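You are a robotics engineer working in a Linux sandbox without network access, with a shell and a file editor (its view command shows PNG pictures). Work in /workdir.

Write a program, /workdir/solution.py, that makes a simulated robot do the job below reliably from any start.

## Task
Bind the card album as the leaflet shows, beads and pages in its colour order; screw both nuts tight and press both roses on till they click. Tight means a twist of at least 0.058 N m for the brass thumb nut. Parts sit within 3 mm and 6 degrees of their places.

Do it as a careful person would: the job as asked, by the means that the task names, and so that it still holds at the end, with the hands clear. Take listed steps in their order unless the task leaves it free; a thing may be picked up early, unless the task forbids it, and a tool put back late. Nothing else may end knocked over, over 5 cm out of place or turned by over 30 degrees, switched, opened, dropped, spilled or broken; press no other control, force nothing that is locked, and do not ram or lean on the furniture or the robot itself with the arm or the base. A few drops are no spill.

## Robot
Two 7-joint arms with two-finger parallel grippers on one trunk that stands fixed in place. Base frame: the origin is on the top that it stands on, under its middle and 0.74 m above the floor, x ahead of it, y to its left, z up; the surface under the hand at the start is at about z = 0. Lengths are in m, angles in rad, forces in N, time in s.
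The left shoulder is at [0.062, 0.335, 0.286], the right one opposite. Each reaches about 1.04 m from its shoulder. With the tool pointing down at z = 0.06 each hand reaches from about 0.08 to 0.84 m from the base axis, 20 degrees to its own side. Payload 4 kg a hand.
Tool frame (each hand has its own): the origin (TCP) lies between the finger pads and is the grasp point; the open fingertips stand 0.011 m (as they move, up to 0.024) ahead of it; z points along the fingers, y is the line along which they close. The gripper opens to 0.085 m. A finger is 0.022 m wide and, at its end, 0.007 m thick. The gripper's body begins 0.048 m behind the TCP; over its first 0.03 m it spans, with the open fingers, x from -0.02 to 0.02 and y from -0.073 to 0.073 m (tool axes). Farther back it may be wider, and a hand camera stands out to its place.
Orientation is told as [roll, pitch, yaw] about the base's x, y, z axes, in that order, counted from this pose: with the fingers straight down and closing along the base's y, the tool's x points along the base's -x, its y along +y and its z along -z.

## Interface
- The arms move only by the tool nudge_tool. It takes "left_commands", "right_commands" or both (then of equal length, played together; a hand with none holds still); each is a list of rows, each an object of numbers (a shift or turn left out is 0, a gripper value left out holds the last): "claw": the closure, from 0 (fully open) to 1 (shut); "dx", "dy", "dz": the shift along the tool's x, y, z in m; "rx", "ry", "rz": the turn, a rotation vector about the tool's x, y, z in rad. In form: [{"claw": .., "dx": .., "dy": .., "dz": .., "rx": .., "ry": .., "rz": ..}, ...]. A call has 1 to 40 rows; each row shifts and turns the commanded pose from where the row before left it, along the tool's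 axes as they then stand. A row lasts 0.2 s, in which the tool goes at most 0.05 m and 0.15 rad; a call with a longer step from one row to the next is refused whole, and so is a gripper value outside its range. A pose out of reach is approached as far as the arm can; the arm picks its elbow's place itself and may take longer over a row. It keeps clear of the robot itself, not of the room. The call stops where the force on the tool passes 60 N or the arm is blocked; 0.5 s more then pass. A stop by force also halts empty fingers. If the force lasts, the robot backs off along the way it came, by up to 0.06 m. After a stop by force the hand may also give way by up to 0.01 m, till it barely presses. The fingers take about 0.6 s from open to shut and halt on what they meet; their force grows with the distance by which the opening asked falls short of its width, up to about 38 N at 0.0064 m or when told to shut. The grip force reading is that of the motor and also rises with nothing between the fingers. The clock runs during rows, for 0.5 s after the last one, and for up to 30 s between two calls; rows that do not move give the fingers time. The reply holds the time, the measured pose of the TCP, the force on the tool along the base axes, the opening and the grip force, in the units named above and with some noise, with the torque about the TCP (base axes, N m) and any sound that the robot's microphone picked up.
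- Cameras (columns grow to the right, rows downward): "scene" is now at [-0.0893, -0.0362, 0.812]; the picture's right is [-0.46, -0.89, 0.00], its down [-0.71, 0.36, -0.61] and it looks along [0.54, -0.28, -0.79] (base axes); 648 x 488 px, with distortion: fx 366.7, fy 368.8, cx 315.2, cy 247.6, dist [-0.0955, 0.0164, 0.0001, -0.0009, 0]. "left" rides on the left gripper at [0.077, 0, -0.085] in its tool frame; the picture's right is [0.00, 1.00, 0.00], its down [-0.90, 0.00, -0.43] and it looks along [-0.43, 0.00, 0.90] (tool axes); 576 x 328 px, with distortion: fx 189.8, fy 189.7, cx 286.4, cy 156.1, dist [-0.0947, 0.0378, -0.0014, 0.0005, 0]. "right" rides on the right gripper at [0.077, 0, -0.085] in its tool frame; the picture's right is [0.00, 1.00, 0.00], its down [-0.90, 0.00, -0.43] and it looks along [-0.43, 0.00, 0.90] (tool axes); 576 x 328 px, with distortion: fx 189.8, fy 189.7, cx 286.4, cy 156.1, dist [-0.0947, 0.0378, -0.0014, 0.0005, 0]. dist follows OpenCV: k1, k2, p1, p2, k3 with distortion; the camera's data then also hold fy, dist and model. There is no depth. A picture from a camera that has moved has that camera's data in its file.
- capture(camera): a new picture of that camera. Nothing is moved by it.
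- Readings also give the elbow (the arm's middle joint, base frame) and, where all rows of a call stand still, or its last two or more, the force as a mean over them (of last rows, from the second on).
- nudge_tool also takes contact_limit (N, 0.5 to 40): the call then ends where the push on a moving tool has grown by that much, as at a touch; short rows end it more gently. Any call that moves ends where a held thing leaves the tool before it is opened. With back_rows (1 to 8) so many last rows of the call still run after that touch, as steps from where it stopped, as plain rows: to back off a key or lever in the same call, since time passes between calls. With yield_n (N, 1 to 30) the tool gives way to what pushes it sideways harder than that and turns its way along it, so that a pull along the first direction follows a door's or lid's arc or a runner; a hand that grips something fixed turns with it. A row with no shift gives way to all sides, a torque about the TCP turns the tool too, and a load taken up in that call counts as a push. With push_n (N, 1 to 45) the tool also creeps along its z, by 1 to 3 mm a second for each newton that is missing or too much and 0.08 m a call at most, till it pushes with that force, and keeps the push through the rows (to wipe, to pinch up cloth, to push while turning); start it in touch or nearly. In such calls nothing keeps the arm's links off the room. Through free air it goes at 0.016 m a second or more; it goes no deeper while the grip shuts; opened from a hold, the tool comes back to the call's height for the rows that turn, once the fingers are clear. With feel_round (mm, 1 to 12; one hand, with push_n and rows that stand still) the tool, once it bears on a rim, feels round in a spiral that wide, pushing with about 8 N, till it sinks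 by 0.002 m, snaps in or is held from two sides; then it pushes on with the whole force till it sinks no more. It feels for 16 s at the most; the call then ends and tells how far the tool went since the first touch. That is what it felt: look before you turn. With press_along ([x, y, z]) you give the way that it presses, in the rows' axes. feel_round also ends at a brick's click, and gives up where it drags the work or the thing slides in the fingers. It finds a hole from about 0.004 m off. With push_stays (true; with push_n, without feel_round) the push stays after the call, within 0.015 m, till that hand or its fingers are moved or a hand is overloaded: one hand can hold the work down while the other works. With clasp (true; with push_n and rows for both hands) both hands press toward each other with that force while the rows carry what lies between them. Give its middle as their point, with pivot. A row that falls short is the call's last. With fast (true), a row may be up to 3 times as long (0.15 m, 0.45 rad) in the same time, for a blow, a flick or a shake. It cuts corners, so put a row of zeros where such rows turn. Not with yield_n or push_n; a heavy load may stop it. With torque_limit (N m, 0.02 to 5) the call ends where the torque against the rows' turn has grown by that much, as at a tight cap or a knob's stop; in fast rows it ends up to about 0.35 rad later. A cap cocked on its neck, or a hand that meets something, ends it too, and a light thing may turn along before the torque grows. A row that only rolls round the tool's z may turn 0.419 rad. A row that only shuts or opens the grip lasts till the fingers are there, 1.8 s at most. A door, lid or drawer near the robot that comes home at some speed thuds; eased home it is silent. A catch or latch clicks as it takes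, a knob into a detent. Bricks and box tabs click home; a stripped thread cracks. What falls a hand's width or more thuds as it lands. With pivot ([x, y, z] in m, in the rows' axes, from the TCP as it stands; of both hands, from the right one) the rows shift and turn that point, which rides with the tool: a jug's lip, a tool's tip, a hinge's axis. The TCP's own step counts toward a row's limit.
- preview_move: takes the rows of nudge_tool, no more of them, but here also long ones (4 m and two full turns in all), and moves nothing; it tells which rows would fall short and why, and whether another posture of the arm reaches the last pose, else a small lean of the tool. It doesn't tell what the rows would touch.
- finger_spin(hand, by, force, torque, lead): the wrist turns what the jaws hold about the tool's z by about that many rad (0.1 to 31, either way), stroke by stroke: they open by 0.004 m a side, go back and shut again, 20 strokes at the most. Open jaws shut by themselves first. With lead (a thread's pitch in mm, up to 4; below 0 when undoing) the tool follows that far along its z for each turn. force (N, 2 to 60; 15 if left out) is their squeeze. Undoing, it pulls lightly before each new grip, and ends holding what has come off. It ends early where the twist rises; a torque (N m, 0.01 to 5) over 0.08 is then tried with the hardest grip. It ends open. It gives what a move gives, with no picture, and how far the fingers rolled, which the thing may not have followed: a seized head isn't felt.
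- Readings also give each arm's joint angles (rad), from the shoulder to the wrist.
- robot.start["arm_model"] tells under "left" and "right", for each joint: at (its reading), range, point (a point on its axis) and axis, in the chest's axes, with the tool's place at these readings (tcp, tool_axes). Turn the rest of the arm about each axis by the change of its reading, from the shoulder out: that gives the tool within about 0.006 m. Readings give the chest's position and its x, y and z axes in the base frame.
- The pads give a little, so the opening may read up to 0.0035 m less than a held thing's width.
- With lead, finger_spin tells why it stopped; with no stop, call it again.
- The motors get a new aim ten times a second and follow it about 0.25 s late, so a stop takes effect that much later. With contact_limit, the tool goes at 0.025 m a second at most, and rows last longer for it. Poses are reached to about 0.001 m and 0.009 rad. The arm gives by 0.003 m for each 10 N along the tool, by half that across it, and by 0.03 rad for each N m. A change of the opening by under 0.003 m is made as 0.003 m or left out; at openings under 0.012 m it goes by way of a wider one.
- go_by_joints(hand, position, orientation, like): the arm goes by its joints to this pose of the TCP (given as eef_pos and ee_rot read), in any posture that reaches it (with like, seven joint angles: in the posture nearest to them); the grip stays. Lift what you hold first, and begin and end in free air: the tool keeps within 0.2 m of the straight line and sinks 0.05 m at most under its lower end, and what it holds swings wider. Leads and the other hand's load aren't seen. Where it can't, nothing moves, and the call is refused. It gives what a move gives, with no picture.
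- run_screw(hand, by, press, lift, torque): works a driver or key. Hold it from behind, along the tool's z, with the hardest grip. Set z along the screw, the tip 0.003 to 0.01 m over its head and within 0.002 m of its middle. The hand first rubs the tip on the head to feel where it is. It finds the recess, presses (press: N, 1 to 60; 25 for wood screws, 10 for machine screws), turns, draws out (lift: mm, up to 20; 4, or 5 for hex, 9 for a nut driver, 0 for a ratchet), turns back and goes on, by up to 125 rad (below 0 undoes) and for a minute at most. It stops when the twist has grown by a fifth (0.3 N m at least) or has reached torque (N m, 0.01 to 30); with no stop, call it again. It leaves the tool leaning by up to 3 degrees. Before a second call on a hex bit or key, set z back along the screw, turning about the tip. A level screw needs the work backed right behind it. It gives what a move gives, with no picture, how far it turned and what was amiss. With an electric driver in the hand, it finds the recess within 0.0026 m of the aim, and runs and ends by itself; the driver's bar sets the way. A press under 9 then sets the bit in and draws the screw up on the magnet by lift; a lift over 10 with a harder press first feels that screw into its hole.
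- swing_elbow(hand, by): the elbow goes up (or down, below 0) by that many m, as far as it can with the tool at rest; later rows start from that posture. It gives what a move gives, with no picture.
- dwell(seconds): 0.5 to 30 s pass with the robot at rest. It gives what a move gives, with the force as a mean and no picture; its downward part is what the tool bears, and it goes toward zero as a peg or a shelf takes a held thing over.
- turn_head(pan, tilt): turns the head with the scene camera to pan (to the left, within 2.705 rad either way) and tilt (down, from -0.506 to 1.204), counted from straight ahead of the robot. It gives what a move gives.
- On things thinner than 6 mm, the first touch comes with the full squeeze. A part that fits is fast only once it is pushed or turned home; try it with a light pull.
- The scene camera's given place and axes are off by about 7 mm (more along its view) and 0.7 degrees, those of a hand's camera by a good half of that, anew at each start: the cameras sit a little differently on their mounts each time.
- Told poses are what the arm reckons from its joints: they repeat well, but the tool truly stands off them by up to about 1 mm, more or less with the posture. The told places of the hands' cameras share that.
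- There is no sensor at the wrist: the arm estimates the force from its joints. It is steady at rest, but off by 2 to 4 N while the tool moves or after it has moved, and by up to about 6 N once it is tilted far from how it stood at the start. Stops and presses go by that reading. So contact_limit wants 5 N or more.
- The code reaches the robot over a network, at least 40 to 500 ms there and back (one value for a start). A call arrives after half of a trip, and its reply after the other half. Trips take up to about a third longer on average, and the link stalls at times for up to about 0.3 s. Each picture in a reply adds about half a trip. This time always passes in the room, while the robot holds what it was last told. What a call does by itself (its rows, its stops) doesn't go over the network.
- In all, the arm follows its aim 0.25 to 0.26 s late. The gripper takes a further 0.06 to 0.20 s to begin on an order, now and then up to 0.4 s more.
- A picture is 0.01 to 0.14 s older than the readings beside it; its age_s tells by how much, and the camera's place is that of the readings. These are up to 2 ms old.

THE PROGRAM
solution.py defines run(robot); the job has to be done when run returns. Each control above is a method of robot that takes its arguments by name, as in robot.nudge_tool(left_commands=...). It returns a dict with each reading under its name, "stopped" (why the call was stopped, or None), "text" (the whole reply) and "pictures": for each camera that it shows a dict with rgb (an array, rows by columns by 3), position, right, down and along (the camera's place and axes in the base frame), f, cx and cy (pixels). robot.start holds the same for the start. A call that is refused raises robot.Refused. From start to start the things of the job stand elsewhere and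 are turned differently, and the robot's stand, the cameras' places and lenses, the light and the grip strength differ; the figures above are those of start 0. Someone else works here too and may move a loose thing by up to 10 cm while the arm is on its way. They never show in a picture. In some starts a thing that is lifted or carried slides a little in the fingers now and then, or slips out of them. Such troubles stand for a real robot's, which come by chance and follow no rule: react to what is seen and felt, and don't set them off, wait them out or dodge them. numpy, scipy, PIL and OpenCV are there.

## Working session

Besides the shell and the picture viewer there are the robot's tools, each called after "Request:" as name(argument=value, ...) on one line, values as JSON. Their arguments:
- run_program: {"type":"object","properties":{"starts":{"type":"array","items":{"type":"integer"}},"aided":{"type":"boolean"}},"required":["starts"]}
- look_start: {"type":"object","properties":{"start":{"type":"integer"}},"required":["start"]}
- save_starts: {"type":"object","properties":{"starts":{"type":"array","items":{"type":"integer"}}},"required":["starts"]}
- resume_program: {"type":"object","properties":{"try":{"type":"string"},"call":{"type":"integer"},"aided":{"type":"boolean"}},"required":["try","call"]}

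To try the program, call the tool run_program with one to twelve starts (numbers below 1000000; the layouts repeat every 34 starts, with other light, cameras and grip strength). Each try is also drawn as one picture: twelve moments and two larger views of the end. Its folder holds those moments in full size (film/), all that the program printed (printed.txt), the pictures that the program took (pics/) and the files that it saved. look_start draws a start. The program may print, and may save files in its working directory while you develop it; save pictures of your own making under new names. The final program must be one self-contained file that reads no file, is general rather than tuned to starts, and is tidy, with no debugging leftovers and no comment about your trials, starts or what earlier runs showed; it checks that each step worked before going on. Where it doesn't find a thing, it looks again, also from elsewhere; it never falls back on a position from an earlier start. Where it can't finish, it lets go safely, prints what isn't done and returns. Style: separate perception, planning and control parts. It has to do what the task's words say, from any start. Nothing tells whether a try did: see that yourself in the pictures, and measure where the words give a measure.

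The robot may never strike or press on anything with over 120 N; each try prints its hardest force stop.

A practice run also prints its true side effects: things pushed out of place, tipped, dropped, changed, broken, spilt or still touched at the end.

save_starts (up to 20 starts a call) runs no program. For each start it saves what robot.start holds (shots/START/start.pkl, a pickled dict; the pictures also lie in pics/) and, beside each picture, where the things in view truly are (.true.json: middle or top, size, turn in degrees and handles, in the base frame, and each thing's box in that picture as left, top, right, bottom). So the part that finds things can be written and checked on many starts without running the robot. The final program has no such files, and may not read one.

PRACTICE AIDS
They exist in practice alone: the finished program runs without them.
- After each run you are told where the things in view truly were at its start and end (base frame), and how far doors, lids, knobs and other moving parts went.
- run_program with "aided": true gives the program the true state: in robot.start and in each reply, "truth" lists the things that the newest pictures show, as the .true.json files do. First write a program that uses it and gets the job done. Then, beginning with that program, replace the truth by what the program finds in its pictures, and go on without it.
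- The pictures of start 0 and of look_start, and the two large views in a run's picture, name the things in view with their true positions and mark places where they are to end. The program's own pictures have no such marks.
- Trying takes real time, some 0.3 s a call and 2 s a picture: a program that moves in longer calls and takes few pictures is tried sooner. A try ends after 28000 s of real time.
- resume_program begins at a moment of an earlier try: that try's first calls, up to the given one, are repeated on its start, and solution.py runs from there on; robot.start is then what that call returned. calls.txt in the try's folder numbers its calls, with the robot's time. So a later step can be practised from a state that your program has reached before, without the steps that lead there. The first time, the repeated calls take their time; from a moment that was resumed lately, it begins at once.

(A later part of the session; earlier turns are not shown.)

Request:
run_program(starts=[305,317,319,320,324,325,327,328,332,333,334,335], aided=true)

```text
start 305: the program crashed; ended at 51 s after 22 calls; force stops 0; side effects: none; picture: runs/017_start305/film.png
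truly, at the start (base frame, m): album back cover middle [0.562, -0.151, 0.044], turned -1.0 degrees; spacer bead middle [0.688, -0.019, 0.009], turned 31.0 degrees; spacer bead middle [0.76, -0.383, 0.011], turned 167.0 degrees; album page middle [0.909, -0.106, 0.012], turned -166.0 degrees; spacer bead middle [0.654, -0.188, 0.011], turned 82.0 degrees; spacer bead middle [0.332, -0.277, 0.011], turned -50.0 degrees; album page middle [0.232, -0.275, 0.012], turned 84.0 degrees; spacer bead middle [0.379, -0.021, 0.011], turned 18.0 degrees; spacer bead middle [0.688, -0.291, 0.011], turned 35.0 degrees; album page middle [0.288, -0.11, 0.012], turned 0.0 degrees; spacer bead middle [0.687, -0.255, 0.011], turned -5.0 degrees; spacer bead middle [0.464, -0.174, 0.011], turned -140.0 degrees; album page middle [0.835, -0.281, 0.012], turned -3.0 degrees; spacer bead middle [0.312, -0.375, 0.011], turned 51.0 degrees; spacer bead middle [0.459, -0.243, 0.011], turned 127.0 degrees; album front cover middle [0.559, -0.311, 0.013], turned 0.0 degrees
truly, at the end (base frame, m): album back cover middle [0.562, -0.151, 0.044], turned -1.0 degrees; spacer bead middle [0.688, -0.019, 0.009], turned 31.0 degrees; spacer bead middle [0.76, -0.383, 0.011], turned 167.0 degrees; album page middle [0.909, -0.106, 0.012], turned -166.0 degrees; spacer bead middle [0.654, -0.188, 0.011], turned 82.0 degrees; spacer bead middle [0.332, -0.277, 0.011], turned -50.0 degrees; album page middle [0.232, -0.275, 0.012], turned 84.0 degrees; spacer bead middle [0.379, -0.021, 0.011], turned 18.0 degrees; spacer bead middle [0.688, -0.291, 0.011], turned 35.0 degrees; album page middle [0.288, -0.11, 0.012], turned 0.0 degrees; spacer bead middle [0.687, -0.255, 0.011], turned -5.0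 degrees; spacer bead middle [0.464, -0.174, 0.011], turned -140.0 degrees; album page middle [0.835, -0.281, 0.012], turned -3.0 degrees; spacer bead middle [0.312, -0.375, 0.011], turned 51.0 degrees; spacer bead middle [0.459, -0.243, 0.011], turned 127.0 degrees; album front cover middle [0.559, -0.311, 0.013], turned 0.0 degrees
     ~~~~^^^^^^^^^^^^^^^^^^^^^^^^^
TypeError: 'NoneType' object is not iterable

Traceback (most recent call last):
  File "solution.py", line 1941, in run
    note('end; cpu', time.process_time() - t); _snap(_BS[0]); _dump(_BS[0])
                                               ~~~~~^^^^^^^^
  File "solution.py", line 1919, in _snap
    _STATES[_N[0]] = dict(scene=_enc(b.scene), kin=_enc(b.kinematics), mount=b.hand.mount, gains=b.hand.gains, steps=list(getattr(b, 'steps', [])), held=_enc(b.held), command=_enc(b.hand.command), call=_N[0], pics=len(_VIEWS))
                                                                                                                     ~~~~^^^^^^^^^^^^^^^^^^^^^^^^^
TypeError: 'NoneType' object is not iterable

start 317: the program crashed; ended at 51 s after 22 calls; force stops 0; side effects: none; picture: runs/017_start317/film.png
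truly, at the start (base frame, m): album back cover middle [0.534, -0.17, 0.044], turned -92.0 degrees; spacer bead middle [0.438, -0.135, 0.011], turned -40.0 degrees; spacer bead middle [0.847, -0.359, 0.011], turned 99.0 degrees; album page middle [0.809, -0.085, 0.012], turned 4.0 degrees; spacer bead middle [0.735, -0.259, 0.011], turned 157.0 degrees; spacer bead middle [0.435, -0.386, 0.011], turned 68.0 degrees; album page middle [0.291, -0.341, 0.012], turned -95.0 degrees; spacer bead middle [0.472, -0.075, 0.011], turned 49.0 degrees; spacer bead middle [0.647, -0.389, 0.008], turned -7.0 degrees; album page middle [0.269, -0.129, 0.012], turned 3.0 degrees; spacer bead middle [0.416, -0.347, 0.011], turned -105.0 degrees; spacer bead middle [0.434, -0.288, 0.011], turned 162.0 degrees; album page middle [0.824, -0.271, 0.012], turned 0.0 degrees; spacer bead middle [0.334, -0.224, 0.011], turned 151.0 degrees; spacer bead middle [0.646, -0.287, 0.011], turned 122.0 degrees; album front cover middle [0.55, -0.315, 0.013], turned 3.0 degrees
truly, at the end (base frame, m): album back cover middle [0.534, -0.17, 0.044], turned -92.0 degrees; spacer bead middle [0.438, -0.135, 0.011], turned -40.0 degrees; spacer bead middle [0.847, -0.359, 0.011], turned 99.0 degrees; album page middle [0.809, -0.085, 0.012], turned 4.0 degrees; spacer bead middle [0.735, -0.259, 0.011], turned 157.0 degrees; spacer bead middle [0.435, -0.386, 0.011], turned 68.0 degrees; album page middle [0.291, -0.341, 0.012], turned -95.0 degrees; spacer bead middle [0.472, -0.075, 0.011], turned 49.0 degrees; spacer bead middle [0.647, -0.389, 0.008], turned -7.0 degrees; album page middle [0.269, -0.129, 0.012], turned 3.0 degrees; spacer bead middle [0.416, -0.347, 0.011], turned -105.0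 degrees; spacer bead middle [0.434, -0.288, 0.011], turned 162.0 degrees; album page middle [0.824, -0.271, 0.012], turned 0.0 degrees; spacer bead middle [0.334, -0.224, 0.011], turned 151.0 degrees; spacer bead middle [0.646, -0.287, 0.011], turned 122.0 degrees; album front cover middle [0.55, -0.315, 0.013], turned 3.0 degrees
     ~~~~^^^^^^^^^^^^^^^^^^^^^^^^^
TypeError: 'NoneType' object is not iterable

Traceback (most recent call last):
  File "solution.py", line 1941, in run
    note('end; cpu', time.process_time() - t); _snap(_BS[0]); _dump(_BS[0])
                                               ~~~~~^^^^^^^^
  File "solution.py", line 1919, in _snap
    _STATES[_N[0]] = dict(scene=_enc(b.scene), kin=_enc(b.kinematics), mount=b.hand.mount, gains=b.hand.gains, steps=list(getattr(b, 'steps', [])), held=_enc(b.held), command=_enc(b.hand.command), call=_N[0], pics=len(_VIEWS))
                                                                                                                     ~~~~^^^^^^^^^^^^^^^^^^^^^^^^^
TypeError: 'NoneType' object is not iterable

start 319: the program crashed; ended at 46 s after 22 calls; force stops 0; side effects: none; picture: runs/017_start319/film.png
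truly, at the start (base frame, m): album back cover middle [0.56, -0.15, 0.044], turned 0.0 degrees; spacer bead middle [0.441, -0.026, 0.011], turned -58.0 degrees; spacer bead middle [0.452, -0.279, 0.011], turned 109.0 degrees; album page middle [0.9, -0.068, 0.012], turned 97.0 degrees; spacer bead middle [0.734, -0.359, 0.011], turned -88.0 degrees; spacer bead middle [0.376, -0.233, 0.011], turned 24.0 degrees; album page middle [0.21, -0.296, 0.012], turned 41.0 degrees; spacer bead middle [0.674, -0.05, 0.011], turned -76.0 degrees; spacer bead middle [0.795, -0.376, 0.011], turned -36.0 degrees; album page middle [0.285, -0.115, 0.012], turned 1.0 degrees; spacer bead middle [0.44, -0.16, 0.011], turned 0.0 degrees; spacer bead middle [0.408, -0.276, 0.011], turned 1.0 degrees; album page middle [0.847, -0.252, 0.012], turned -1.0 degrees; spacer bead middle [0.39, -0.16, 0.011], turned 0.0 degrees; spacer bead middle [0.341, -0.218, 0.011], turned 14.0 degrees; album front cover middle [0.56, -0.31, 0.013], turned 1.0 degrees
truly, at the end (base frame, m): album back cover middle [0.56, -0.15, 0.044], turned 0.0 degrees; spacer bead middle [0.441, -0.026, 0.011], turned -58.0 degrees; spacer bead middle [0.452, -0.279, 0.011], turned 109.0 degrees; album page middle [0.9, -0.068, 0.012], turned 97.0 degrees; spacer bead middle [0.734, -0.359, 0.011], turned -88.0 degrees; spacer bead middle [0.376, -0.233, 0.011], turned 24.0 degrees; album page middle [0.21, -0.296, 0.012], turned 41.0 degrees; spacer bead middle [0.674, -0.05, 0.011], turned -76.0 degrees; spacer bead middle [0.795, -0.376, 0.011], turned -36.0 degrees; album page middle [0.285, -0.115, 0.012], turned 1.0 degrees; spacer bead middle [0.44, -0.16, 0.011], turned 0.0 degrees; spacer bead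 middle [0.408, -0.276, 0.011], turned 1.0 degrees; album page middle [0.847, -0.252, 0.012], turned -1.0 degrees; spacer bead middle [0.39, -0.16, 0.011], turned 0.0 degrees; spacer bead middle [0.341, -0.218, 0.011], turned 14.0 degrees; album front cover middle [0.56, -0.31, 0.013], turned 1.0 degrees
     ~~~~^^^^^^^^^^^^^^^^^^^^^^^^^
TypeError: 'NoneType' object is not iterable

Traceback (most recent call last):
  File "solution.py", line 1941, in run
    note('end; cpu', time.process_time() - t); _snap(_BS[0]); _dump(_BS[0])
                                               ~~~~~^^^^^^^^
  File "solution.py", line 1919, in _snap
    _STATES[_N[0]] = dict(scene=_enc(b.scene), kin=_enc(b.kinematics), mount=b.hand.mount, gains=b.hand.gains, steps=list(getattr(b, 'steps', [])), held=_enc(b.held), command=_enc(b.hand.command), call=_N[0], pics=len(_VIEWS))
                                                                                                                     ~~~~^^^^^^^^^^^^^^^^^^^^^^^^^
TypeError: 'NoneType' object is not iterable

start 320: the program crashed; ended at 46 s after 22 calls; force stops 0; side effects: none; picture: runs/017_start320/film.png
truly, at the start (base frame, m): album back cover middle [0.559, -0.15, 0.044], turned -1.0 degrees; spacer bead middle [0.636, -0.059, 0.011], turned 85.0 degrees; spacer bead middle [0.677, -0.305, 0.011], turned -114.0 degrees; album page middle [0.867, -0.077, 0.012], turned -4.0 degrees; spacer bead middle [0.465, -0.265, 0.011], turned -127.0 degrees; spacer bead middle [0.434, -0.33, 0.011], turned -77.0 degrees; album page middle [0.214, -0.321, 0.012], turned 142.0 degrees; spacer bead middle [0.408, -0.022, 0.011], turned 19.0 degrees; spacer bead middle [0.733, -0.285, 0.011], turned -153.0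 degrees; album page middle [0.285, -0.109, 0.012], turned 0.0 degrees; spacer bead middle [0.725, -0.328, 0.011], turned -44.0 degrees; spacer bead middle [0.407, -0.251, 0.011], turned 132.0 degrees; album page middle [0.864, -0.293, 0.012], turned -64.0 degrees; spacer bead middle [0.463, -0.207, 0.011], turned 34.0 degrees; spacer bead middle [0.392, -0.356, 0.011], turned -54.0 degrees; album front cover middle [0.556, -0.309, 0.013], turned 0.0 degrees
truly, at the end (base frame, m): album back cover middle [0.559, -0.15, 0.044], turned -1.0 degrees; spacer bead middle [0.636, -0.059, 0.011], turned 85.0 degrees; spacer bead middle [0.677, -0.305, 0.011], turned -114.0 degrees; album page middle [0.867, -0.077, 0.012], turned -4.0 degrees; spacer bead middle [0.465, -0.265, 0.011], turned -127.0 degrees; spacer bead middle [0.434, -0.33, 0.011], turned -77.0 degrees; album page middle [0.214, -0.321, 0.012], turned 142.0 degrees; spacer bead middle [0.408, -0.022, 0.011], turned 19.0 degrees; spacer bead middle [0.733, -0.285, 0.011], turned -153.0 degrees; album page middle [0.285, -0.109, 0.012], turned 0.0 degrees; spacer bead middle [0.725, -0.328, 0.011], turned -44.0 degrees; spacer bead middle [0.407, -0.251, 0.011], turned 132.0 degrees; album page middle [0.864, -0.293, 0.012], turned -64.0 degrees; spacer bead middle [0.463, -0.207, 0.011], turned 34.0 degrees; spacer bead middle [0.392, -0.356, 0.011], turned -54.0 degrees; album front cover middle [0.556, -0.309, 0.013], turned 0.0 degrees
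     ~~~~^^^^^^^^^^^^^^^^^^^^^^^^^
TypeError: 'NoneType' object is not iterable

Traceback (most recent call last):
  File "solution.py", line 1941, in run
    note('end; cpu', time.process_time() - t); _snap(_BS[0]); _dump(_BS[0])
                                               ~~~~~^^^^^^^^
  File "solution.py", line 1919, in _snap
    _STATES[_N[0]] = dict(scene=_enc(b.scene), kin=_enc(b.kinematics), mount=b.hand.mount, gains=b.hand.gains, steps=list(getattr(b, 'steps', [])), held=_enc(b.held), command=_enc(b.hand.command), call=_N[0], pics=len(_VIEWS))
                                                                                                                     ~~~~^^^^^^^^^^^^^^^^^^^^^^^^^
TypeError: 'NoneType' object is not iterable

start 324: the program crashed; ended at 56 s after 22 calls; force stops 0; side effects: none; picture: runs/017_start324/film.png
truly, at the start (base frame, m): album back cover middle [0.56, -0.15, 0.044], turned 0.0 degrees; spacer bead middle [0.385, -0.009, 0.008], turned 2.0 degrees; spacer bead middle [0.454, -0.225, 0.011], turned 131.0 degrees; album page middle [0.835, -0.115, 0.012], turned 2.0 degrees; spacer bead middle [0.461, -0.178, 0.011], turned -135.0 degrees; spacer bead middle [0.361, -0.244, 0.011], turned 80.0 degrees; album page middle [0.269, -0.257, 0.012], turned -95.0 degrees; spacer bead middle [0.706, -0.035, 0.011], turned 50.0 degrees; spacer bead middle [0.654, -0.224, 0.011], turned 49.0 degrees; album page middle [0.285, -0.115, 0.012], turned 1.0 degrees; spacer bead middle [0.639, -0.314, 0.011], turned -34.0 degrees; spacer bead middle [0.731, -0.343, 0.011], turned -89.0 degrees; album page middle [0.869, -0.297, 0.012], turned -22.0 degrees; spacer bead middle [0.388, -0.205, 0.011],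 turned 97.0 degrees; spacer bead middle [0.296, -0.359, 0.011], turned -18.0 degrees; album front cover middle [0.527, -0.329, 0.013], turned 162.0 degrees
truly, at the end (base frame, m): album back cover middle [0.56, -0.15, 0.044], turned 0.0 degrees; spacer bead middle [0.385, -0.009, 0.008], turned 2.0 degrees; spacer bead middle [0.454, -0.225, 0.011], turned 131.0 degrees; album page middle [0.835, -0.115, 0.012], turned 2.0 degrees; spacer bead middle [0.461, -0.178, 0.011], turned -135.0 degrees; spacer bead middle [0.361, -0.244, 0.011], turned 80.0 degrees; album page middle [0.269, -0.257, 0.012], turned -95.0 degrees; spacer bead middle [0.706, -0.035, 0.011], turned 50.0 degrees; spacer bead middle [0.654, -0.224, 0.011], turned 49.0 degrees; album page middle [0.285, -0.115, 0.012], turned 1.0 degrees; spacer bead middle [0.639, -0.314, 0.011], turned -34.0 degrees; spacer bead middle [0.731, -0.343, 0.011], turned -89.0 degrees; album page middle [0.869, -0.297, 0.012], turned -22.0 degrees; spacer bead middle [0.388, -0.205, 0.011], turned 97.0 degrees; spacer bead middle [0.296, -0.359, 0.011], turned -18.0 degrees; album front cover middle [0.527, -0.329, 0.013], turned 162.0 degrees
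     ~~~~^^^^^^^^^^^^^^^^^^^^^^^^^
TypeError: 'NoneType' object is not iterable

Traceback (most recent call last):
  File "solution.py", line 1941, in run
    note('end; cpu', time.process_time() - t); _snap(_BS[0]); _dump(_BS[0])
                                               ~~~~~^^^^^^^^
  File "solution.py", line 1919, in _snap
    _STATES[_N[0]] = dict(scene=_enc(b.scene), kin=_enc(b.kinematics), mount=b.hand.mount, gains=b.hand.gains, steps=list(getattr(b, 'steps', [])), held=_enc(b.held), command=_enc(b.hand.command), call=_N[0], pics=len(_VIEWS))
                                                                                                                     ~~~~^^^^^^^^^^^^^^^^^^^^^^^^^
TypeError: 'NoneType' object is not iterable

start 325: the program crashed; ended at 50 s after 22 calls; force stops 0; side effects: none; picture: runs/017_start325/film.png
truly, at the start (base frame, m): album back cover middle [0.56, -0.15, 0.044], turned 0.0 degrees; spacer bead middle [0.409, -0.105, 0.011], turned 103.0 degrees; spacer bead middle [0.84, -0.367, 0.011], turned -18.0 degrees; album page middle [0.835, -0.116, 0.012], turned 2.0 degrees; spacer bead middle [0.761, -0.334, 0.011], turned -70.0 degrees; spacer bead middle [0.373, -0.18, 0.011], turned 71.0 degrees; album page middle [0.277, -0.296, 0.012], turned 0.0 degrees; spacer bead middle [0.532, -0.03, 0.011], turned -153.0 degrees; spacer bead middle [0.684, -0.207, 0.011], turned -129.0 degrees; album page middle [0.285, -0.115, 0.012], turned 1.0 degrees; spacer bead middle [0.432, -0.187, 0.011], turned 57.0 degrees; spacer bead middle [0.891, -0.031, 0.011], turned -78.0 degrees; album page middle [0.854, -0.281, 0.012], turned 180.0 degrees; spacer bead middle [0.414, -0.345, 0.011],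 turned -74.0 degrees; spacer bead middle [0.7, -0.305, 0.011], turned -73.0 degrees; album front cover middle [0.559, -0.333, 0.013], turned 25.0 degrees
truly, at the end (base frame, m): album back cover middle [0.56, -0.15, 0.044], turned 0.0 degrees; spacer bead middle [0.409, -0.105, 0.011], turned 103.0 degrees; album page middle [0.835, -0.116, 0.012], turned 2.0 degrees; spacer bead middle [0.761, -0.334, 0.011], turned -70.0 degrees; spacer bead middle [0.373, -0.18, 0.011], turned 71.0 degrees; album page middle [0.277, -0.296, 0.012], turned 0.0 degrees; spacer bead middle [0.532, -0.03, 0.011], turned -153.0 degrees; spacer bead middle [0.684, -0.207, 0.011], turned -129.0 degrees; album page middle [0.285, -0.115, 0.012], turned 1.0 degrees; spacer bead middle [0.432, -0.187, 0.011], turned 57.0 degrees; spacer bead middle [0.891, -0.031, 0.011], turned -78.0 degrees; album page middle [0.854, -0.281, 0.012], turned 180.0 degrees; spacer bead middle [0.414, -0.345, 0.011], turned -74.0 degrees; spacer bead middle [0.7, -0.305, 0.011], turned -73.0 degrees; album front cover middle [0.559, -0.333, 0.013], turned 25.0 degrees; brass thumb nut middle [0.591, -0.024, 0.013], turned -151.0 degrees
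     ~~~~^^^^^^^^^^^^^^^^^^^^^^^^^
TypeError: 'NoneType' object is not iterable

Traceback (most recent call last):
  File "solution.py", line 1941, in run
    note('end; cpu', time.process_time() - t); _snap(_BS[0]); _dump(_BS[0])
                                               ~~~~~^^^^^^^^
  File "solution.py", line 1919, in _snap
    _STATES[_N[0]] = dict(scene=_enc(b.scene), kin=_enc(b.kinematics), mount=b.hand.mount, gains=b.hand.gains, steps=list(getattr(b, 'steps', [])), held=_enc(b.held), command=_enc(b.hand.command), call=_N[0], pics=len(_VIEWS))
                                                                                                                     ~~~~^^^^^^^^^^^^^^^^^^^^^^^^^
TypeError: 'NoneType' object is not iterable

start 327: the program crashed; ended at 54 s after 22 calls; force stops 0; side effects: none; picture: runs/017_start327/film.png
truly, at the start (base frame, m): album back cover middle [0.56, -0.15, 0.044], turned 0.0 degrees; spacer bead middle [0.668, -0.056, 0.011], turned -36.0 degrees; spacer bead middle [0.662, -0.263, 0.011], turned 129.0 degrees; album page middle [0.843, -0.082, 0.012], turned 78.0 degrees; spacer bead middle [0.753, -0.364, 0.011], turned 138.0 degrees; spacer bead middle [0.418, -0.205, 0.011], turned -69.0 degrees; album page middle [0.204, -0.295, 0.012], turned 71.0 degrees; spacer bead middle [0.606, -0.032, 0.011], turned -59.0 degrees; spacer bead middle [0.697, -0.183, 0.011], turned -14.0 degrees; album page middle [0.281, -0.08, 0.012], turned 173.0 degrees; spacer bead middle [0.382, -0.377, 0.011], turned -162.0 degrees; spacer bead middle [0.73, -0.319, 0.011], turned 162.0 degrees; album page middle [0.896, -0.253, 0.012], turned -104.0 degrees; spacer bead middle [0.26, -0.18, 0.011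], turned -61.0 degrees; spacer bead middle [0.665, -0.187, 0.011], turned 179.0 degrees; album front cover middle [0.542, -0.332, 0.013], turned -7.0 degrees
truly, at the end (base frame, m): album back cover middle [0.56, -0.15, 0.044], turned 0.0 degrees; spacer bead middle [0.668, -0.056, 0.011], turned -36.0 degrees; spacer bead middle [0.662, -0.263, 0.011], turned 129.0 degrees; album page middle [0.843, -0.082, 0.012], turned 78.0 degrees; spacer bead middle [0.753, -0.364, 0.011], turned 138.0 degrees; spacer bead middle [0.418, -0.205, 0.011], turned -69.0 degrees; album page middle [0.204, -0.295, 0.012], turned 71.0 degrees; spacer bead middle [0.606, -0.032, 0.011], turned -59.0 degrees; spacer bead middle [0.697, -0.183, 0.011], turned -14.0 degrees; album page middle [0.281, -0.08, 0.012], turned 173.0 degrees; spacer bead middle [0.382, -0.377, 0.011], turned -162.0 degrees; spacer bead middle [0.73, -0.319, 0.011], turned 162.0 degrees; album page middle [0.896, -0.253, 0.012], turned -104.0 degrees; spacer bead middle [0.26, -0.18, 0.011], turned -61.0 degrees; spacer bead middle [0.665, -0.187, 0.011], turned 179.0 degrees; album front cover middle [0.542, -0.332, 0.013], turned -7.0 degrees
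     ~~~~^^^^^^^^^^^^^^^^^^^^^^^^^
TypeError: 'NoneType' object is not iterable

Traceback (most recent call last):
  File "solution.py", line 1941, in run
    note('end; cpu', time.process_time() - t); _snap(_BS[0]); _dump(_BS[0])
                                               ~~~~~^^^^^^^^
  File "solution.py", line 1919, in _snap
    _STATES[_N[0]] = dict(scene=_enc(b.scene), kin=_enc(b.kinematics), mount=b.hand.mount, gains=b.hand.gains, steps=list(getattr(b, 'steps', [])), held=_enc(b.held), command=_enc(b.hand.command), call=_N[0], pics=len(_VIEWS))
                                                                                                                     ~~~~^^^^^^^^^^^^^^^^^^^^^^^^^
TypeError: 'NoneType' object is not iterable

start 328: the program crashed; ended at 44 s after 22 calls; force stops 0; side effects: none; picture: runs/017_start328/film.png
truly, at the start (base frame, m): album back cover middle [0.525, -0.146, 0.044], turned 66.0 degrees; spacer bead middle [0.681, -0.049, 0.011], turned -131.0 degrees; spacer bead middle [0.741, -0.328, 0.011], turned -149.0 degrees; album page middle [0.887, -0.119, 0.012], turned 115.0 degrees; spacer bead middle [0.678, -0.161, 0.011], turned -1.0 degrees; spacer bead middle [0.318, -0.23, 0.011], turned -151.0 degrees; album page middle [0.205, -0.281, 0.012], turned 14.0 degrees; spacer bead middle [0.449, -0.038, 0.011], turned -175.0 degrees; spacer bead middle [0.743, -0.23, 0.011], turned -6.0 degrees; album page middle [0.289, -0.11, 0.012], turned 0.0 degrees; spacer bead middle [0.396, -0.376, 0.011], turned -146.0 degrees; spacer bead middle [0.668, -0.371, 0.011], turned -68.0 degrees; album page middle [0.836, -0.278, 0.012], turned -3.0 degrees; spacer bead middle [0.595, -0.319,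 0.011], turned 23.0 degrees; spacer bead middle [0.677, -0.2, 0.011], turned -18.0 degrees; album front cover middle [0.51, -0.334, 0.013], turned 90.0 degrees
truly, at the end (base frame, m): album back cover middle [0.525, -0.146, 0.044], turned 66.0 degrees; spacer bead middle [0.681, -0.049, 0.011], turned -131.0 degrees; spacer bead middle [0.741, -0.328, 0.011], turned -149.0 degrees; album page middle [0.887, -0.119, 0.012], turned 115.0 degrees; spacer bead middle [0.678, -0.161, 0.011], turned -1.0 degrees; spacer bead middle [0.318, -0.23, 0.011], turned -151.0 degrees; album page middle [0.205, -0.281, 0.012], turned 14.0 degrees; spacer bead middle [0.449, -0.038, 0.011], turned -175.0 degrees; spacer bead middle [0.743, -0.23, 0.011], turned -6.0 degrees; album page middle [0.289, -0.11, 0.012], turned 0.0 degrees; spacer bead middle [0.396, -0.376, 0.011], turned -146.0 degrees; spacer bead middle [0.668, -0.371, 0.011], turned -68.0 degrees; album page middle [0.836, -0.278, 0.012], turned -3.0 degrees; spacer bead middle [0.595, -0.319, 0.011], turned 23.0 degrees; spacer bead middle [0.677, -0.2, 0.011], turned -18.0 degrees; album front cover middle [0.51, -0.334, 0.013], turned 90.0 degrees
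     ~~~~^^^^^^^^^^^^^^^^^^^^^^^^^
TypeError: 'NoneType' object is not iterable

Traceback (most recent call last):
  File "solution.py", line 1941, in run
    note('end; cpu', time.process_time() - t); _snap(_BS[0]); _dump(_BS[0])
                                               ~~~~~^^^^^^^^
  File "solution.py", line 1919, in _snap
    _STATES[_N[0]] = dict(scene=_enc(b.scene), kin=_enc(b.kinematics), mount=b.hand.mount, gains=b.hand.gains, steps=list(getattr(b, 'steps', [])), held=_enc(b.held), command=_enc(b.hand.command), call=_N[0], pics=len(_VIEWS))
                                                                                                                     ~~~~^^^^^^^^^^^^^^^^^^^^^^^^^
TypeError: 'NoneType' object is not iterable

start 332: the program crashed; ended at 58 s after 22 calls; force stops 0; side effects: none; picture: runs/017_start332/film.png
truly, at the start (base frame, m): album back cover middle [0.557, -0.148, 0.044], turned 2.0 degrees; spacer bead middle [0.324, -0.025, 0.011], turned -163.0 degrees; spacer bead middle [0.718, -0.371, 0.011], turned -65.0 degrees; album page middle [0.891, -0.075, 0.012], turned -152.0 degrees; spacer bead middle [0.781, -0.351, 0.011], turned 97.0 degrees; spacer bead middle [0.389, -0.223, 0.011], turned 2.0 degrees; album page middle [0.255, -0.298, 0.012], turned -31.0 degrees; spacer bead middle [0.372, -0.024, 0.011], turned 4.0 degrees; spacer bead middle [0.673, -0.239, 0.011], turned 90.0 degrees; album page middle [0.281, -0.121, 0.012], turned 3.0 degrees; spacer bead middle [0.711, -0.208, 0.011], turned -169.0 degrees; spacer bead middle [0.676, -0.374, 0.011], turned 153.0 degrees; album page middle [0.901, -0.275, 0.012], turned -61.0 degrees; spacer bead middle [0.388, -0.163, 0.011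], turned 2.0 degrees; spacer bead middle [0.377, -0.353, 0.011], turned 106.0 degrees; album front cover middle [0.562, -0.308, 0.013], turned 3.0 degrees
truly, at the end (base frame, m): album back cover middle [0.557, -0.148, 0.044], turned 2.0 degrees; spacer bead middle [0.324, -0.025, 0.011], turned -163.0 degrees; spacer bead middle [0.718, -0.371, 0.011], turned -65.0 degrees; album page middle [0.891, -0.075, 0.012], turned -152.0 degrees; spacer bead middle [0.781, -0.351, 0.011], turned 97.0 degrees; spacer bead middle [0.389, -0.223, 0.011], turned 2.0 degrees; album page middle [0.255, -0.298, 0.012], turned -31.0 degrees; spacer bead middle [0.372, -0.024, 0.011], turned 4.0 degrees; spacer bead middle [0.673, -0.239, 0.011], turned 90.0 degrees; album page middle [0.281, -0.121, 0.012], turned 3.0 degrees; spacer bead middle [0.711, -0.208, 0.011], turned -169.0 degrees; spacer bead middle [0.676, -0.374, 0.011], turned 153.0 degrees; album page middle [0.901, -0.275, 0.012], turned -61.0 degrees; spacer bead middle [0.388, -0.163, 0.011], turned 2.0 degrees; spacer bead middle [0.377, -0.353, 0.011], turned 106.0 degrees; album front cover middle [0.562, -0.308, 0.013], turned 3.0 degrees
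     ~~~~^^^^^^^^^^^^^^^^^^^^^^^^^
TypeError: 'NoneType' object is not iterable

Traceback (most recent call last):
  File "solution.py", line 1941, in run
    note('end; cpu', time.process_time() - t); _snap(_BS[0]); _dump(_BS[0])
                                               ~~~~~^^^^^^^^
  File "solution.py", line 1919, in _snap
    _STATES[_N[0]] = dict(scene=_enc(b.scene), kin=_enc(b.kinematics), mount=b.hand.mount, gains=b.hand.gains, steps=list(getattr(b, 'steps', [])), held=_enc(b.held), command=_enc(b.hand.command), call=_N[0], pics=len(_VIEWS))
                                                                                                                     ~~~~^^^^^^^^^^^^^^^^^^^^^^^^^
TypeError: 'NoneType' object is not iterable

start 333: the program crashed; ended at 50 s after 22 calls; force stops 0; side effects: none; picture: runs/017_start333/film.png
truly, at the start (base frame, m): album back cover middle [0.572, -0.155, 0.044], turned 0.0 degrees; spacer bead middle [0.464, -0.055, 0.011], turned 32.0 degrees; spacer bead middle [0.717, -0.257, 0.011], turned -31.0 degrees; album page middle [0.893, -0.11, 0.012], turned 31.0 degrees; spacer bead middle [0.48, -0.288, 0.011], turned -73.0 degrees; album page middle [0.277, -0.342, 0.012], turned 93.0 degrees; spacer bead middle [0.335, -0.026, 0.011], turned -86.0 degrees; spacer bead middle [0.672, -0.274, 0.011], turned -105.0 degrees; album page middle [0.309, -0.161, 0.012], turned 26.0 degrees; spacer bead middle [0.68, -0.235, 0.011], turned 162.0 degrees; spacer bead middle [0.668, -0.323, 0.011], turned 126.0 degrees; album page middle [0.847, -0.28, 0.012], turned -2.0 degrees; spacer bead middle [0.413, -0.346, 0.011], turned -115.0 degrees; spacer bead middle [0.66, -0.375, 0.011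], turned -100.0 degrees; album front cover middle [0.572, -0.315, 0.013], turned 1.0 degrees; brass thumb nut middle [0.644, -0.059, 0.013], turned 56.0 degrees
truly, at the end (base frame, m): album back cover middle [0.572, -0.155, 0.044], turned 0.0 degrees; spacer bead middle [0.464, -0.055, 0.011], turned 32.0 degrees; spacer bead middle [0.717, -0.257, 0.011], turned -31.0 degrees; album page middle [0.893, -0.11, 0.012], turned 31.0 degrees; spacer bead middle [0.739, -0.197, 0.011], turned 85.0 degrees; spacer bead middle [0.48, -0.288, 0.011], turned -73.0 degrees; album page middle [0.277, -0.342, 0.012], turned 93.0 degrees; spacer bead middle [0.335, -0.026, 0.011], turned -86.0 degrees; spacer bead middle [0.672, -0.274, 0.011], turned -105.0 degrees; album page middle [0.309, -0.161, 0.012], turned 26.0 degrees; spacer bead middle [0.68, -0.235, 0.011], turned 162.0 degrees; spacer bead middle [0.668, -0.323, 0.011], turned 126.0 degrees; album page middle [0.847, -0.28, 0.012], turned -2.0 degrees; spacer bead middle [0.413, -0.346, 0.011], turned -115.0 degrees; spacer bead middle [0.66, -0.375, 0.011], turned -100.0 degrees; album front cover middle [0.572, -0.315, 0.013], turned 1.0 degrees
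     ~~~~^^^^^^^^^^^^^^^^^^^^^^^^^
TypeError: 'NoneType' object is not iterable

Traceback (most recent call last):
  File "solution.py", line 1941, in run
    note('end; cpu', time.process_time() - t); _snap(_BS[0]); _dump(_BS[0])
                                               ~~~~~^^^^^^^^
  File "solution.py", line 1919, in _snap
    _STATES[_N[0]] = dict(scene=_enc(b.scene), kin=_enc(b.kinematics), mount=b.hand.mount, gains=b.hand.gains, steps=list(getattr(b, 'steps', [])), held=_enc(b.held), command=_enc(b.hand.command), call=_N[0], pics=len(_VIEWS))
                                                                                                                     ~~~~^^^^^^^^^^^^^^^^^^^^^^^^^
TypeError: 'NoneType' object is not iterable

start 334: the program crashed; ended at 52 s after 22 calls; force stops 0; side effects: none; picture: runs/017_start334/film.png
truly, at the start (base frame, m): album back cover middle [0.532, -0.149, 0.044], turned -76.0 degrees; spacer bead middle [0.68, -0.027, 0.011], turned 161.0 degrees; spacer bead middle [0.679, -0.163, 0.011], turned -79.0 degrees; album page middle [0.876, -0.063, 0.012], turned -17.0 degrees; spacer bead middle [0.436, -0.206, 0.011], turned -11.0 degrees; spacer bead middle [0.678, -0.323, 0.011], turned 70.0 degrees; album page middle [0.242, -0.34, 0.012], turned 100.0 degrees; spacer bead middle [0.531, -0.03, 0.011], turned 60.0 degrees; spacer bead middle [0.721, -0.237, 0.011], turned -169.0 degrees; album page middle [0.275, -0.116, 0.012], turned 1.0 degrees; spacer bead middle [0.677, -0.221, 0.011], turned -54.0 degrees; spacer bead middle [0.355, -0.36, 0.011], turned -92.0 degrees; album page middle [0.866, -0.299, 0.012], turned -21.0 degrees; spacer bead middle [0.463, -0.379, 0.011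], turned -26.0 degrees; spacer bead middle [0.451, -0.249, 0.011], turned 12.0 degrees; album front cover middle [0.577, -0.319, 0.013], turned 15.0 degrees
truly, at the end (base frame, m): album back cover middle [0.532, -0.149, 0.044], turned -76.0 degrees; spacer bead middle [0.68, -0.027, 0.011], turned 161.0 degrees; spacer bead middle [0.679, -0.163, 0.011], turned -79.0 degrees; album page middle [0.876, -0.063, 0.012], turned -17.0 degrees; spacer bead middle [0.436, -0.206, 0.011], turned -11.0 degrees; spacer bead middle [0.678, -0.323, 0.011], turned 70.0 degrees; album page middle [0.242, -0.34, 0.012], turned 100.0 degrees; spacer bead middle [0.531, -0.03, 0.011], turned 60.0 degrees; spacer bead middle [0.721, -0.237, 0.011], turned -169.0 degrees; album page middle [0.275, -0.116, 0.012], turned 1.0 degrees; spacer bead middle [0.677, -0.221, 0.011], turned -54.0 degrees; spacer bead middle [0.355, -0.36, 0.011], turned -92.0 degrees; album page middle [0.866, -0.299, 0.012], turned -21.0 degrees; spacer bead middle [0.463, -0.379, 0.011], turned -26.0 degrees; spacer bead middle [0.451, -0.249, 0.011], turned 12.0 degrees; album front cover middle [0.577, -0.319, 0.013], turned 15.0 degrees
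     ~~~~^^^^^^^^^^^^^^^^^^^^^^^^^
TypeError: 'NoneType' object is not iterable

Traceback (most recent call last):
  File "solution.py", line 1941, in run
    note('end; cpu', time.process_time() - t); _snap(_BS[0]); _dump(_BS[0])
                                               ~~~~~^^^^^^^^
  File "solution.py", line 1919, in _snap
    _STATES[_N[0]] = dict(scene=_enc(b.scene), kin=_enc(b.kinematics), mount=b.hand.mount, gains=b.hand.gains, steps=list(getattr(b, 'steps', [])), held=_enc(b.held), command=_enc(b.hand.command), call=_N[0], pics=len(_VIEWS))
                                                                                                                     ~~~~^^^^^^^^^^^^^^^^^^^^^^^^^
TypeError: 'NoneType' object is not iterable

start 335: the program crashed; ended at 48 s after 22 calls; force stops 0; side effects: none; picture: runs/017_start335/film.png
truly, at the start (base frame, m): album back cover middle [0.581, -0.153, 0.044], turned -90.0 degrees; spacer bead middle [0.462, -0.125, 0.011], turned -93.0 degrees; spacer bead middle [0.71, -0.207, 0.011], turned -178.0 degrees; album page middle [0.865, -0.087, 0.012], turned 67.0 degrees; spacer bead middle [0.741, -0.169, 0.011], turned -148.0 degrees; spacer bead middle [0.353, -0.264, 0.011], turned -163.0 degrees; album page middle [0.207, -0.284, 0.012], turned 41.0 degrees; spacer bead middle [0.481, -0.065, 0.011], turned -153.0 degrees; spacer bead middle [0.739, -0.347, 0.011], turned -168.0 degrees; album page middle [0.285, -0.115, 0.012], turned 1.0 degrees; spacer bead middle [0.377, -0.202, 0.011], turned 44.0 degrees; spacer bead middle [0.667, -0.266, 0.011], turned 2.0 degrees; album page middle [0.835, -0.275, 0.012], turned -2.0 degrees; spacer bead middle [0.396, -0.256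, 0.011], turned -160.0 degrees; spacer bead middle [0.466, -0.195, 0.011], turned -118.0 degrees; album front cover middle [0.56, -0.31, 0.013], turned 1.0 degrees
truly, at the end (base frame, m): album back cover middle [0.581, -0.153, 0.044], turned -90.0 degrees; spacer bead middle [0.462, -0.125, 0.011], turned -93.0 degrees; spacer bead middle [0.71, -0.207, 0.011], turned -178.0 degrees; album page middle [0.865, -0.087, 0.012], turned 67.0 degrees; spacer bead middle [0.741, -0.169, 0.011], turned -148.0 degrees; spacer bead middle [0.353, -0.264, 0.011], turned -163.0 degrees; album page middle [0.207, -0.284, 0.012], turned 41.0 degrees; spacer bead middle [0.481, -0.065, 0.011], turned -153.0 degrees; spacer bead middle [0.739, -0.347, 0.011], turned -168.0 degrees; album page middle [0.285, -0.115, 0.012], turned 1.0 degrees; spacer bead middle [0.377, -0.202, 0.011], turned 44.0 degrees; spacer bead middle [0.667, -0.266, 0.011], turned 2.0 degrees; album page middle [0.835, -0.275, 0.012], turned -2.0 degrees; spacer bead middle [0.396, -0.256, 0.011], turned -160.0 degrees; spacer bead middle [0.466, -0.195, 0.011], turned -118.0 degrees; album front cover middle [0.56, -0.31, 0.013], turned 1.0 degrees
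     ~~~~^^^^^^^^^^^^^^^^^^^^^^^^^
TypeError: 'NoneType' object is not iterable

Traceback (most recent call last):
  File "solution.py", line 1941, in run
    note('end; cpu', time.process_time() - t); _snap(_BS[0]); _dump(_BS[0])
                                               ~~~~~^^^^^^^^
  File "solution.py", line 1919, in _snap
    _STATES[_N[0]] = dict(scene=_enc(b.scene), kin=_enc(b.kinematics), mount=b.hand.mount, gains=b.hand.gains, steps=list(getattr(b, 'steps', [])), held=_enc(b.held), command=_enc(b.hand.command), call=_N[0], pics=len(_VIEWS))
                                                                                                                     ~~~~^^^^^^^^^^^^^^^^^^^^^^^^^
TypeError: 'NoneType' object is not iterable
```

```bash
cd /workdir && cat footer.py && cat exp9.py && cat exp8.py && cat build.py && wc -l src/*
```

```text
# ---- development harness
import pickle, time, traceback, base64, zlib
np.set_printoptions(precision=2, suppress=True, linewidth=200)
_LOG = []; _F = []; _N = [0]; _T = [0.0]; _VIEWS = []
def _fmt(w):
    if isinstance(w, (float, np.floating)): return '%.3f' % w
    if isinstance(w, np.ndarray) and np.abs(w).max() < 1 and len(w) == 3 and np.abs(w*1000-np.round(w*1000)).max() >= 0: return np.array2string(w, precision=4)
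    return str(w)
def note(*words):
    _F[0].write('c%d p%d t%.0f ' % (_N[0], len(_VIEWS) - 1, _T[0]) + ' '.join(map(_fmt, words)) + '\n'); _F[0].flush()
class _Spy:
    def __init__(s, r): s.r = r; s.start = r.start; s.Refused = r.Refused
    def __getattr__(s, name):
        def f(**k):
            if _T[0] > LIMIT[0] + LIMIT[1]: raise RuntimeError('dev time limit')
            r = getattr(s.r, name)(**k); _N[0] += 1; _T[0] = r.get('t', _T[0])
            _LOG.append((_N[0], name, {a: (len(b) if 'commands' in a else b) for a, b in k.items()}, {a: b for a, b in r.items() if a not in ('pictures', 'arm_model')}))
            if r.get('stopped'): note('  stop:', name, r['stopped'][:70], r['right_eef_pos'], r['right_wrist_force'])
            return r
        return f
_look = Hand.look
def _spylook(self):
    v = _look(self)
    _VIEWS.append(dict(png=cv2.imencode('.png', np.round(v.rgb/self.gains).astype('u1'))[1], focal=v.focal, middle=v.middle, dist=v.distortion, told=(v.told.p, v.told.R), tool=(v.tool.p, v.tool.R), opening=self.opening, call=_N[0]))
    return v
Hand.look = _spylook
def _enc(o):
    if isinstance(o, (Pose, Thing, Album, Table, Scene, Kinematics)): return ('@', type(o).__name__, {k: _enc(v) for k, v in o.__dict__.items()})
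    if isinstance(o, list): return [_enc(x) for x in o]
    return o
def _dec(o):
    if isinstance(o, tuple) and len(o) == 3 and isinstance(o[0], str) and o[0] == '@':
        x = object.__new__(globals()[o[1]]); x.__dict__.update({k: _dec(v) for k, v in o[2].items()}); return x
    if isinstance(o, list): return [_dec(x) for x in o]
    return o
_STATES = {}
def _snap(b):
    _STATES[_N[0]] = dict(scene=_enc(b.scene), kin=_enc(b.kinematics), mount=b.hand.mount, gains=b.hand.gains, steps=list(getattr(b, 'steps', [])), held=_enc(b.held), command=_enc(b.hand.command), call=_N[0], pics=len(_VIEWS))
_add = Binder.add
def _spyadd(self, *a):
    LIMIT[0] = _T[0]; _snap(self); note('=====', *a); _dump(self); return _add(self, *a)
Binder.add = _spyadd
def _dump(b): pickle.dump(dict(log=_LOG, views=_VIEWS, states=_STATES, mount=b.hand.mount, gains=b.hand.gains), open('dev.pkl', 'wb'))
_run = run; _BS = []
_init = Handler.__init__
def _spyinit(self, robot): _BS.append(self); _init(self, robot)
Handler.__init__ = _spyinit
def run(robot):
    _F.append(open('notes.txt', 'w')); t = time.process_time(); robot = _Spy(robot); LIMIT[0] = _T[0] = robot.start['t']
    try:
        if RESUME:
            st = pickle.loads(zlib.decompress(base64.b64decode(RESUME))); b = object.__new__(Binder); _BS.append(b); _N[0] = st['call']
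            b.robot = robot; b.random = np.random.default_rng(); b.hand = Hand(robot, 'right'); b.hand.mount = st['mount']; b.hand.gains = st['gains']; b.hand.command = _dec(st['command']); b.kinematics = _dec(st['kin']); b.scene = _dec(st['scene'])
            b.planner = Planner(b.kinematics, b.scene); b.held = _dec(st['held']); b.steps = st['steps']
            (EXPERIMENT or Binder.work)(b)
        elif EXPERIMENT: EXPERIMENT(Binder(robot))
        else: _run(robot)
    except Exception:
        note(traceback.format_exc()); print(traceback.format_exc()[-80:])
    note('end; cpu', time.process_time() - t); _snap(_BS[0]); _dump(_BS[0])
LIMIT = [0, 170]; RESUME = None; EXPERIMENT = None
LIMIT[1]=420
def EXPERIMENT(b):
    b.make_ready(); o=b.explore(); b.straighten(); b.inspect(b.spins()[0]); sc=b.scene; _snap(b)
    note('COUNT',sorted((k,sum(t.kind==k for t in sc.loose)) for k in ('pink bead','white bead','nut','rose')),sum(isinstance(t.shape,Board) for t in sc.loose),b.spins())
    done=[]
    for _ in range(12):
        sp=b.spins(); hard=[t for t in sc.loose if not b.upright_grasp(t,sp) and not any(np.linalg.norm(t.middle-d)<.02 for d in done)]
        if not hard: break
        t=min(hard,key=lambda t:isinstance(t.shape,Board)); done.append(t.middle); note('HARD',t.kind,t.middle,sc.table.off_mat(t.middle)); kind=t.kind
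        for k in range(5):
            b.straighten(); m=t.middle; t=b.examine(t,None if k and np.linalg.norm(m-done[-1])<.02 else b.upright_grasp(t,sp) or b.first_grasp(t)[0])
            if t is None: note('GONE'); break
            if b.upright_grasp(t,sp): note('READY',t.kind,k); break
            b.bring_near(t)
            if t not in sc.loose: t=[x for x in sc.loose if x.kind==t.kind][-1]
        else: note('FAILED',kind)
LIMIT[1]=520
def _gauge(b,nut):
    h=b.hand; al=b.scene.album; spin=b.spins()[0]
    grip=Pose(al.pose(nut.pose(Z*(0.0055+fingertip(2*NUT.radius)))),tool_axes(al.pose.yaw+spin)); b.travel(grip.shifted(.015*Z),jaw_opening(NUT)); h.move(grip)
    for shut in (0,1):
        h.follow([grip@Pose(np.zeros(3),turn(Z*-.1)),grip,grip]); T=[]
        if shut: h.set_opening(.0225)
        T.append(h.read('wrist_torque')[2])
        for a in (.02,.04,.07,.1,.14,.2,.28):
            h.follow([grip@Pose(np.zeros(3),turn(Z*a))],rest=0); T.append(h.read('wrist_torque')[2])
        note('GAUGE',shut,np.array(T),h.read('wrist_force'),h.heard.strip()); h.set_opening(.037); T=h.read('wrist_torque')[2]; note('  open',T)
        if not shut: h.move(grip)
    h.rise(TRAVEL_HEIGHT); b.inspect(spin)
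def EXPERIMENT(b):
    global NUT_TORQUE
    k=int(round(b.robot.start['right_eef_pos'][0]*1e4)); NUT_TORQUE=(.08,.08,.1,.13)[k%4]; note('TORQUE',NUT_TORQUE)
    try: b.bind(); note('DONE')
    except GaveUp as e: note('GAVEUP',e); return
    LIMIT[0]=_T[0]; _snap(b); _dump(b)
    _gauge(b,[t for t in b.scene.album.fitted if t.kind=='nut'][k//4%2]); b.stand_clear()
import glob,sys,pickle,base64,zlib,re
a=sys.argv[1:]
s=''.join(open(f).read() for f in sorted(glob.glob('/workdir/src/[a-z]_*.py')))
if 'final' not in a:
    s+=open('/workdir/footer.py').read()
    for x in a:
        if x.endswith('.py'): s+=open(x).read()
        if ':' in x:
            run,c=x.split(':'); st=pickle.load(open(f'/workdir/runs/{run}/dev.pkl','rb'))['states'][int(c)]
            s+='RESUME = %r\n'%base64.b64encode(zlib.compress(pickle.dumps(st)))
open('/workdir/solution.py','w').write(s); compile(s,'s','exec')
  112 src/a_base.py
  153 src/b_shapes.py
  151 src/c_view.py
  190 src/d_boards.py
  196 src/e_parts.py
  152 src/f_scene.py
   85 src/g_kinematics.py
  206 src/h_planner.py
  120 src/i_hand.py
  514 src/j_job.py
 1879 total
```

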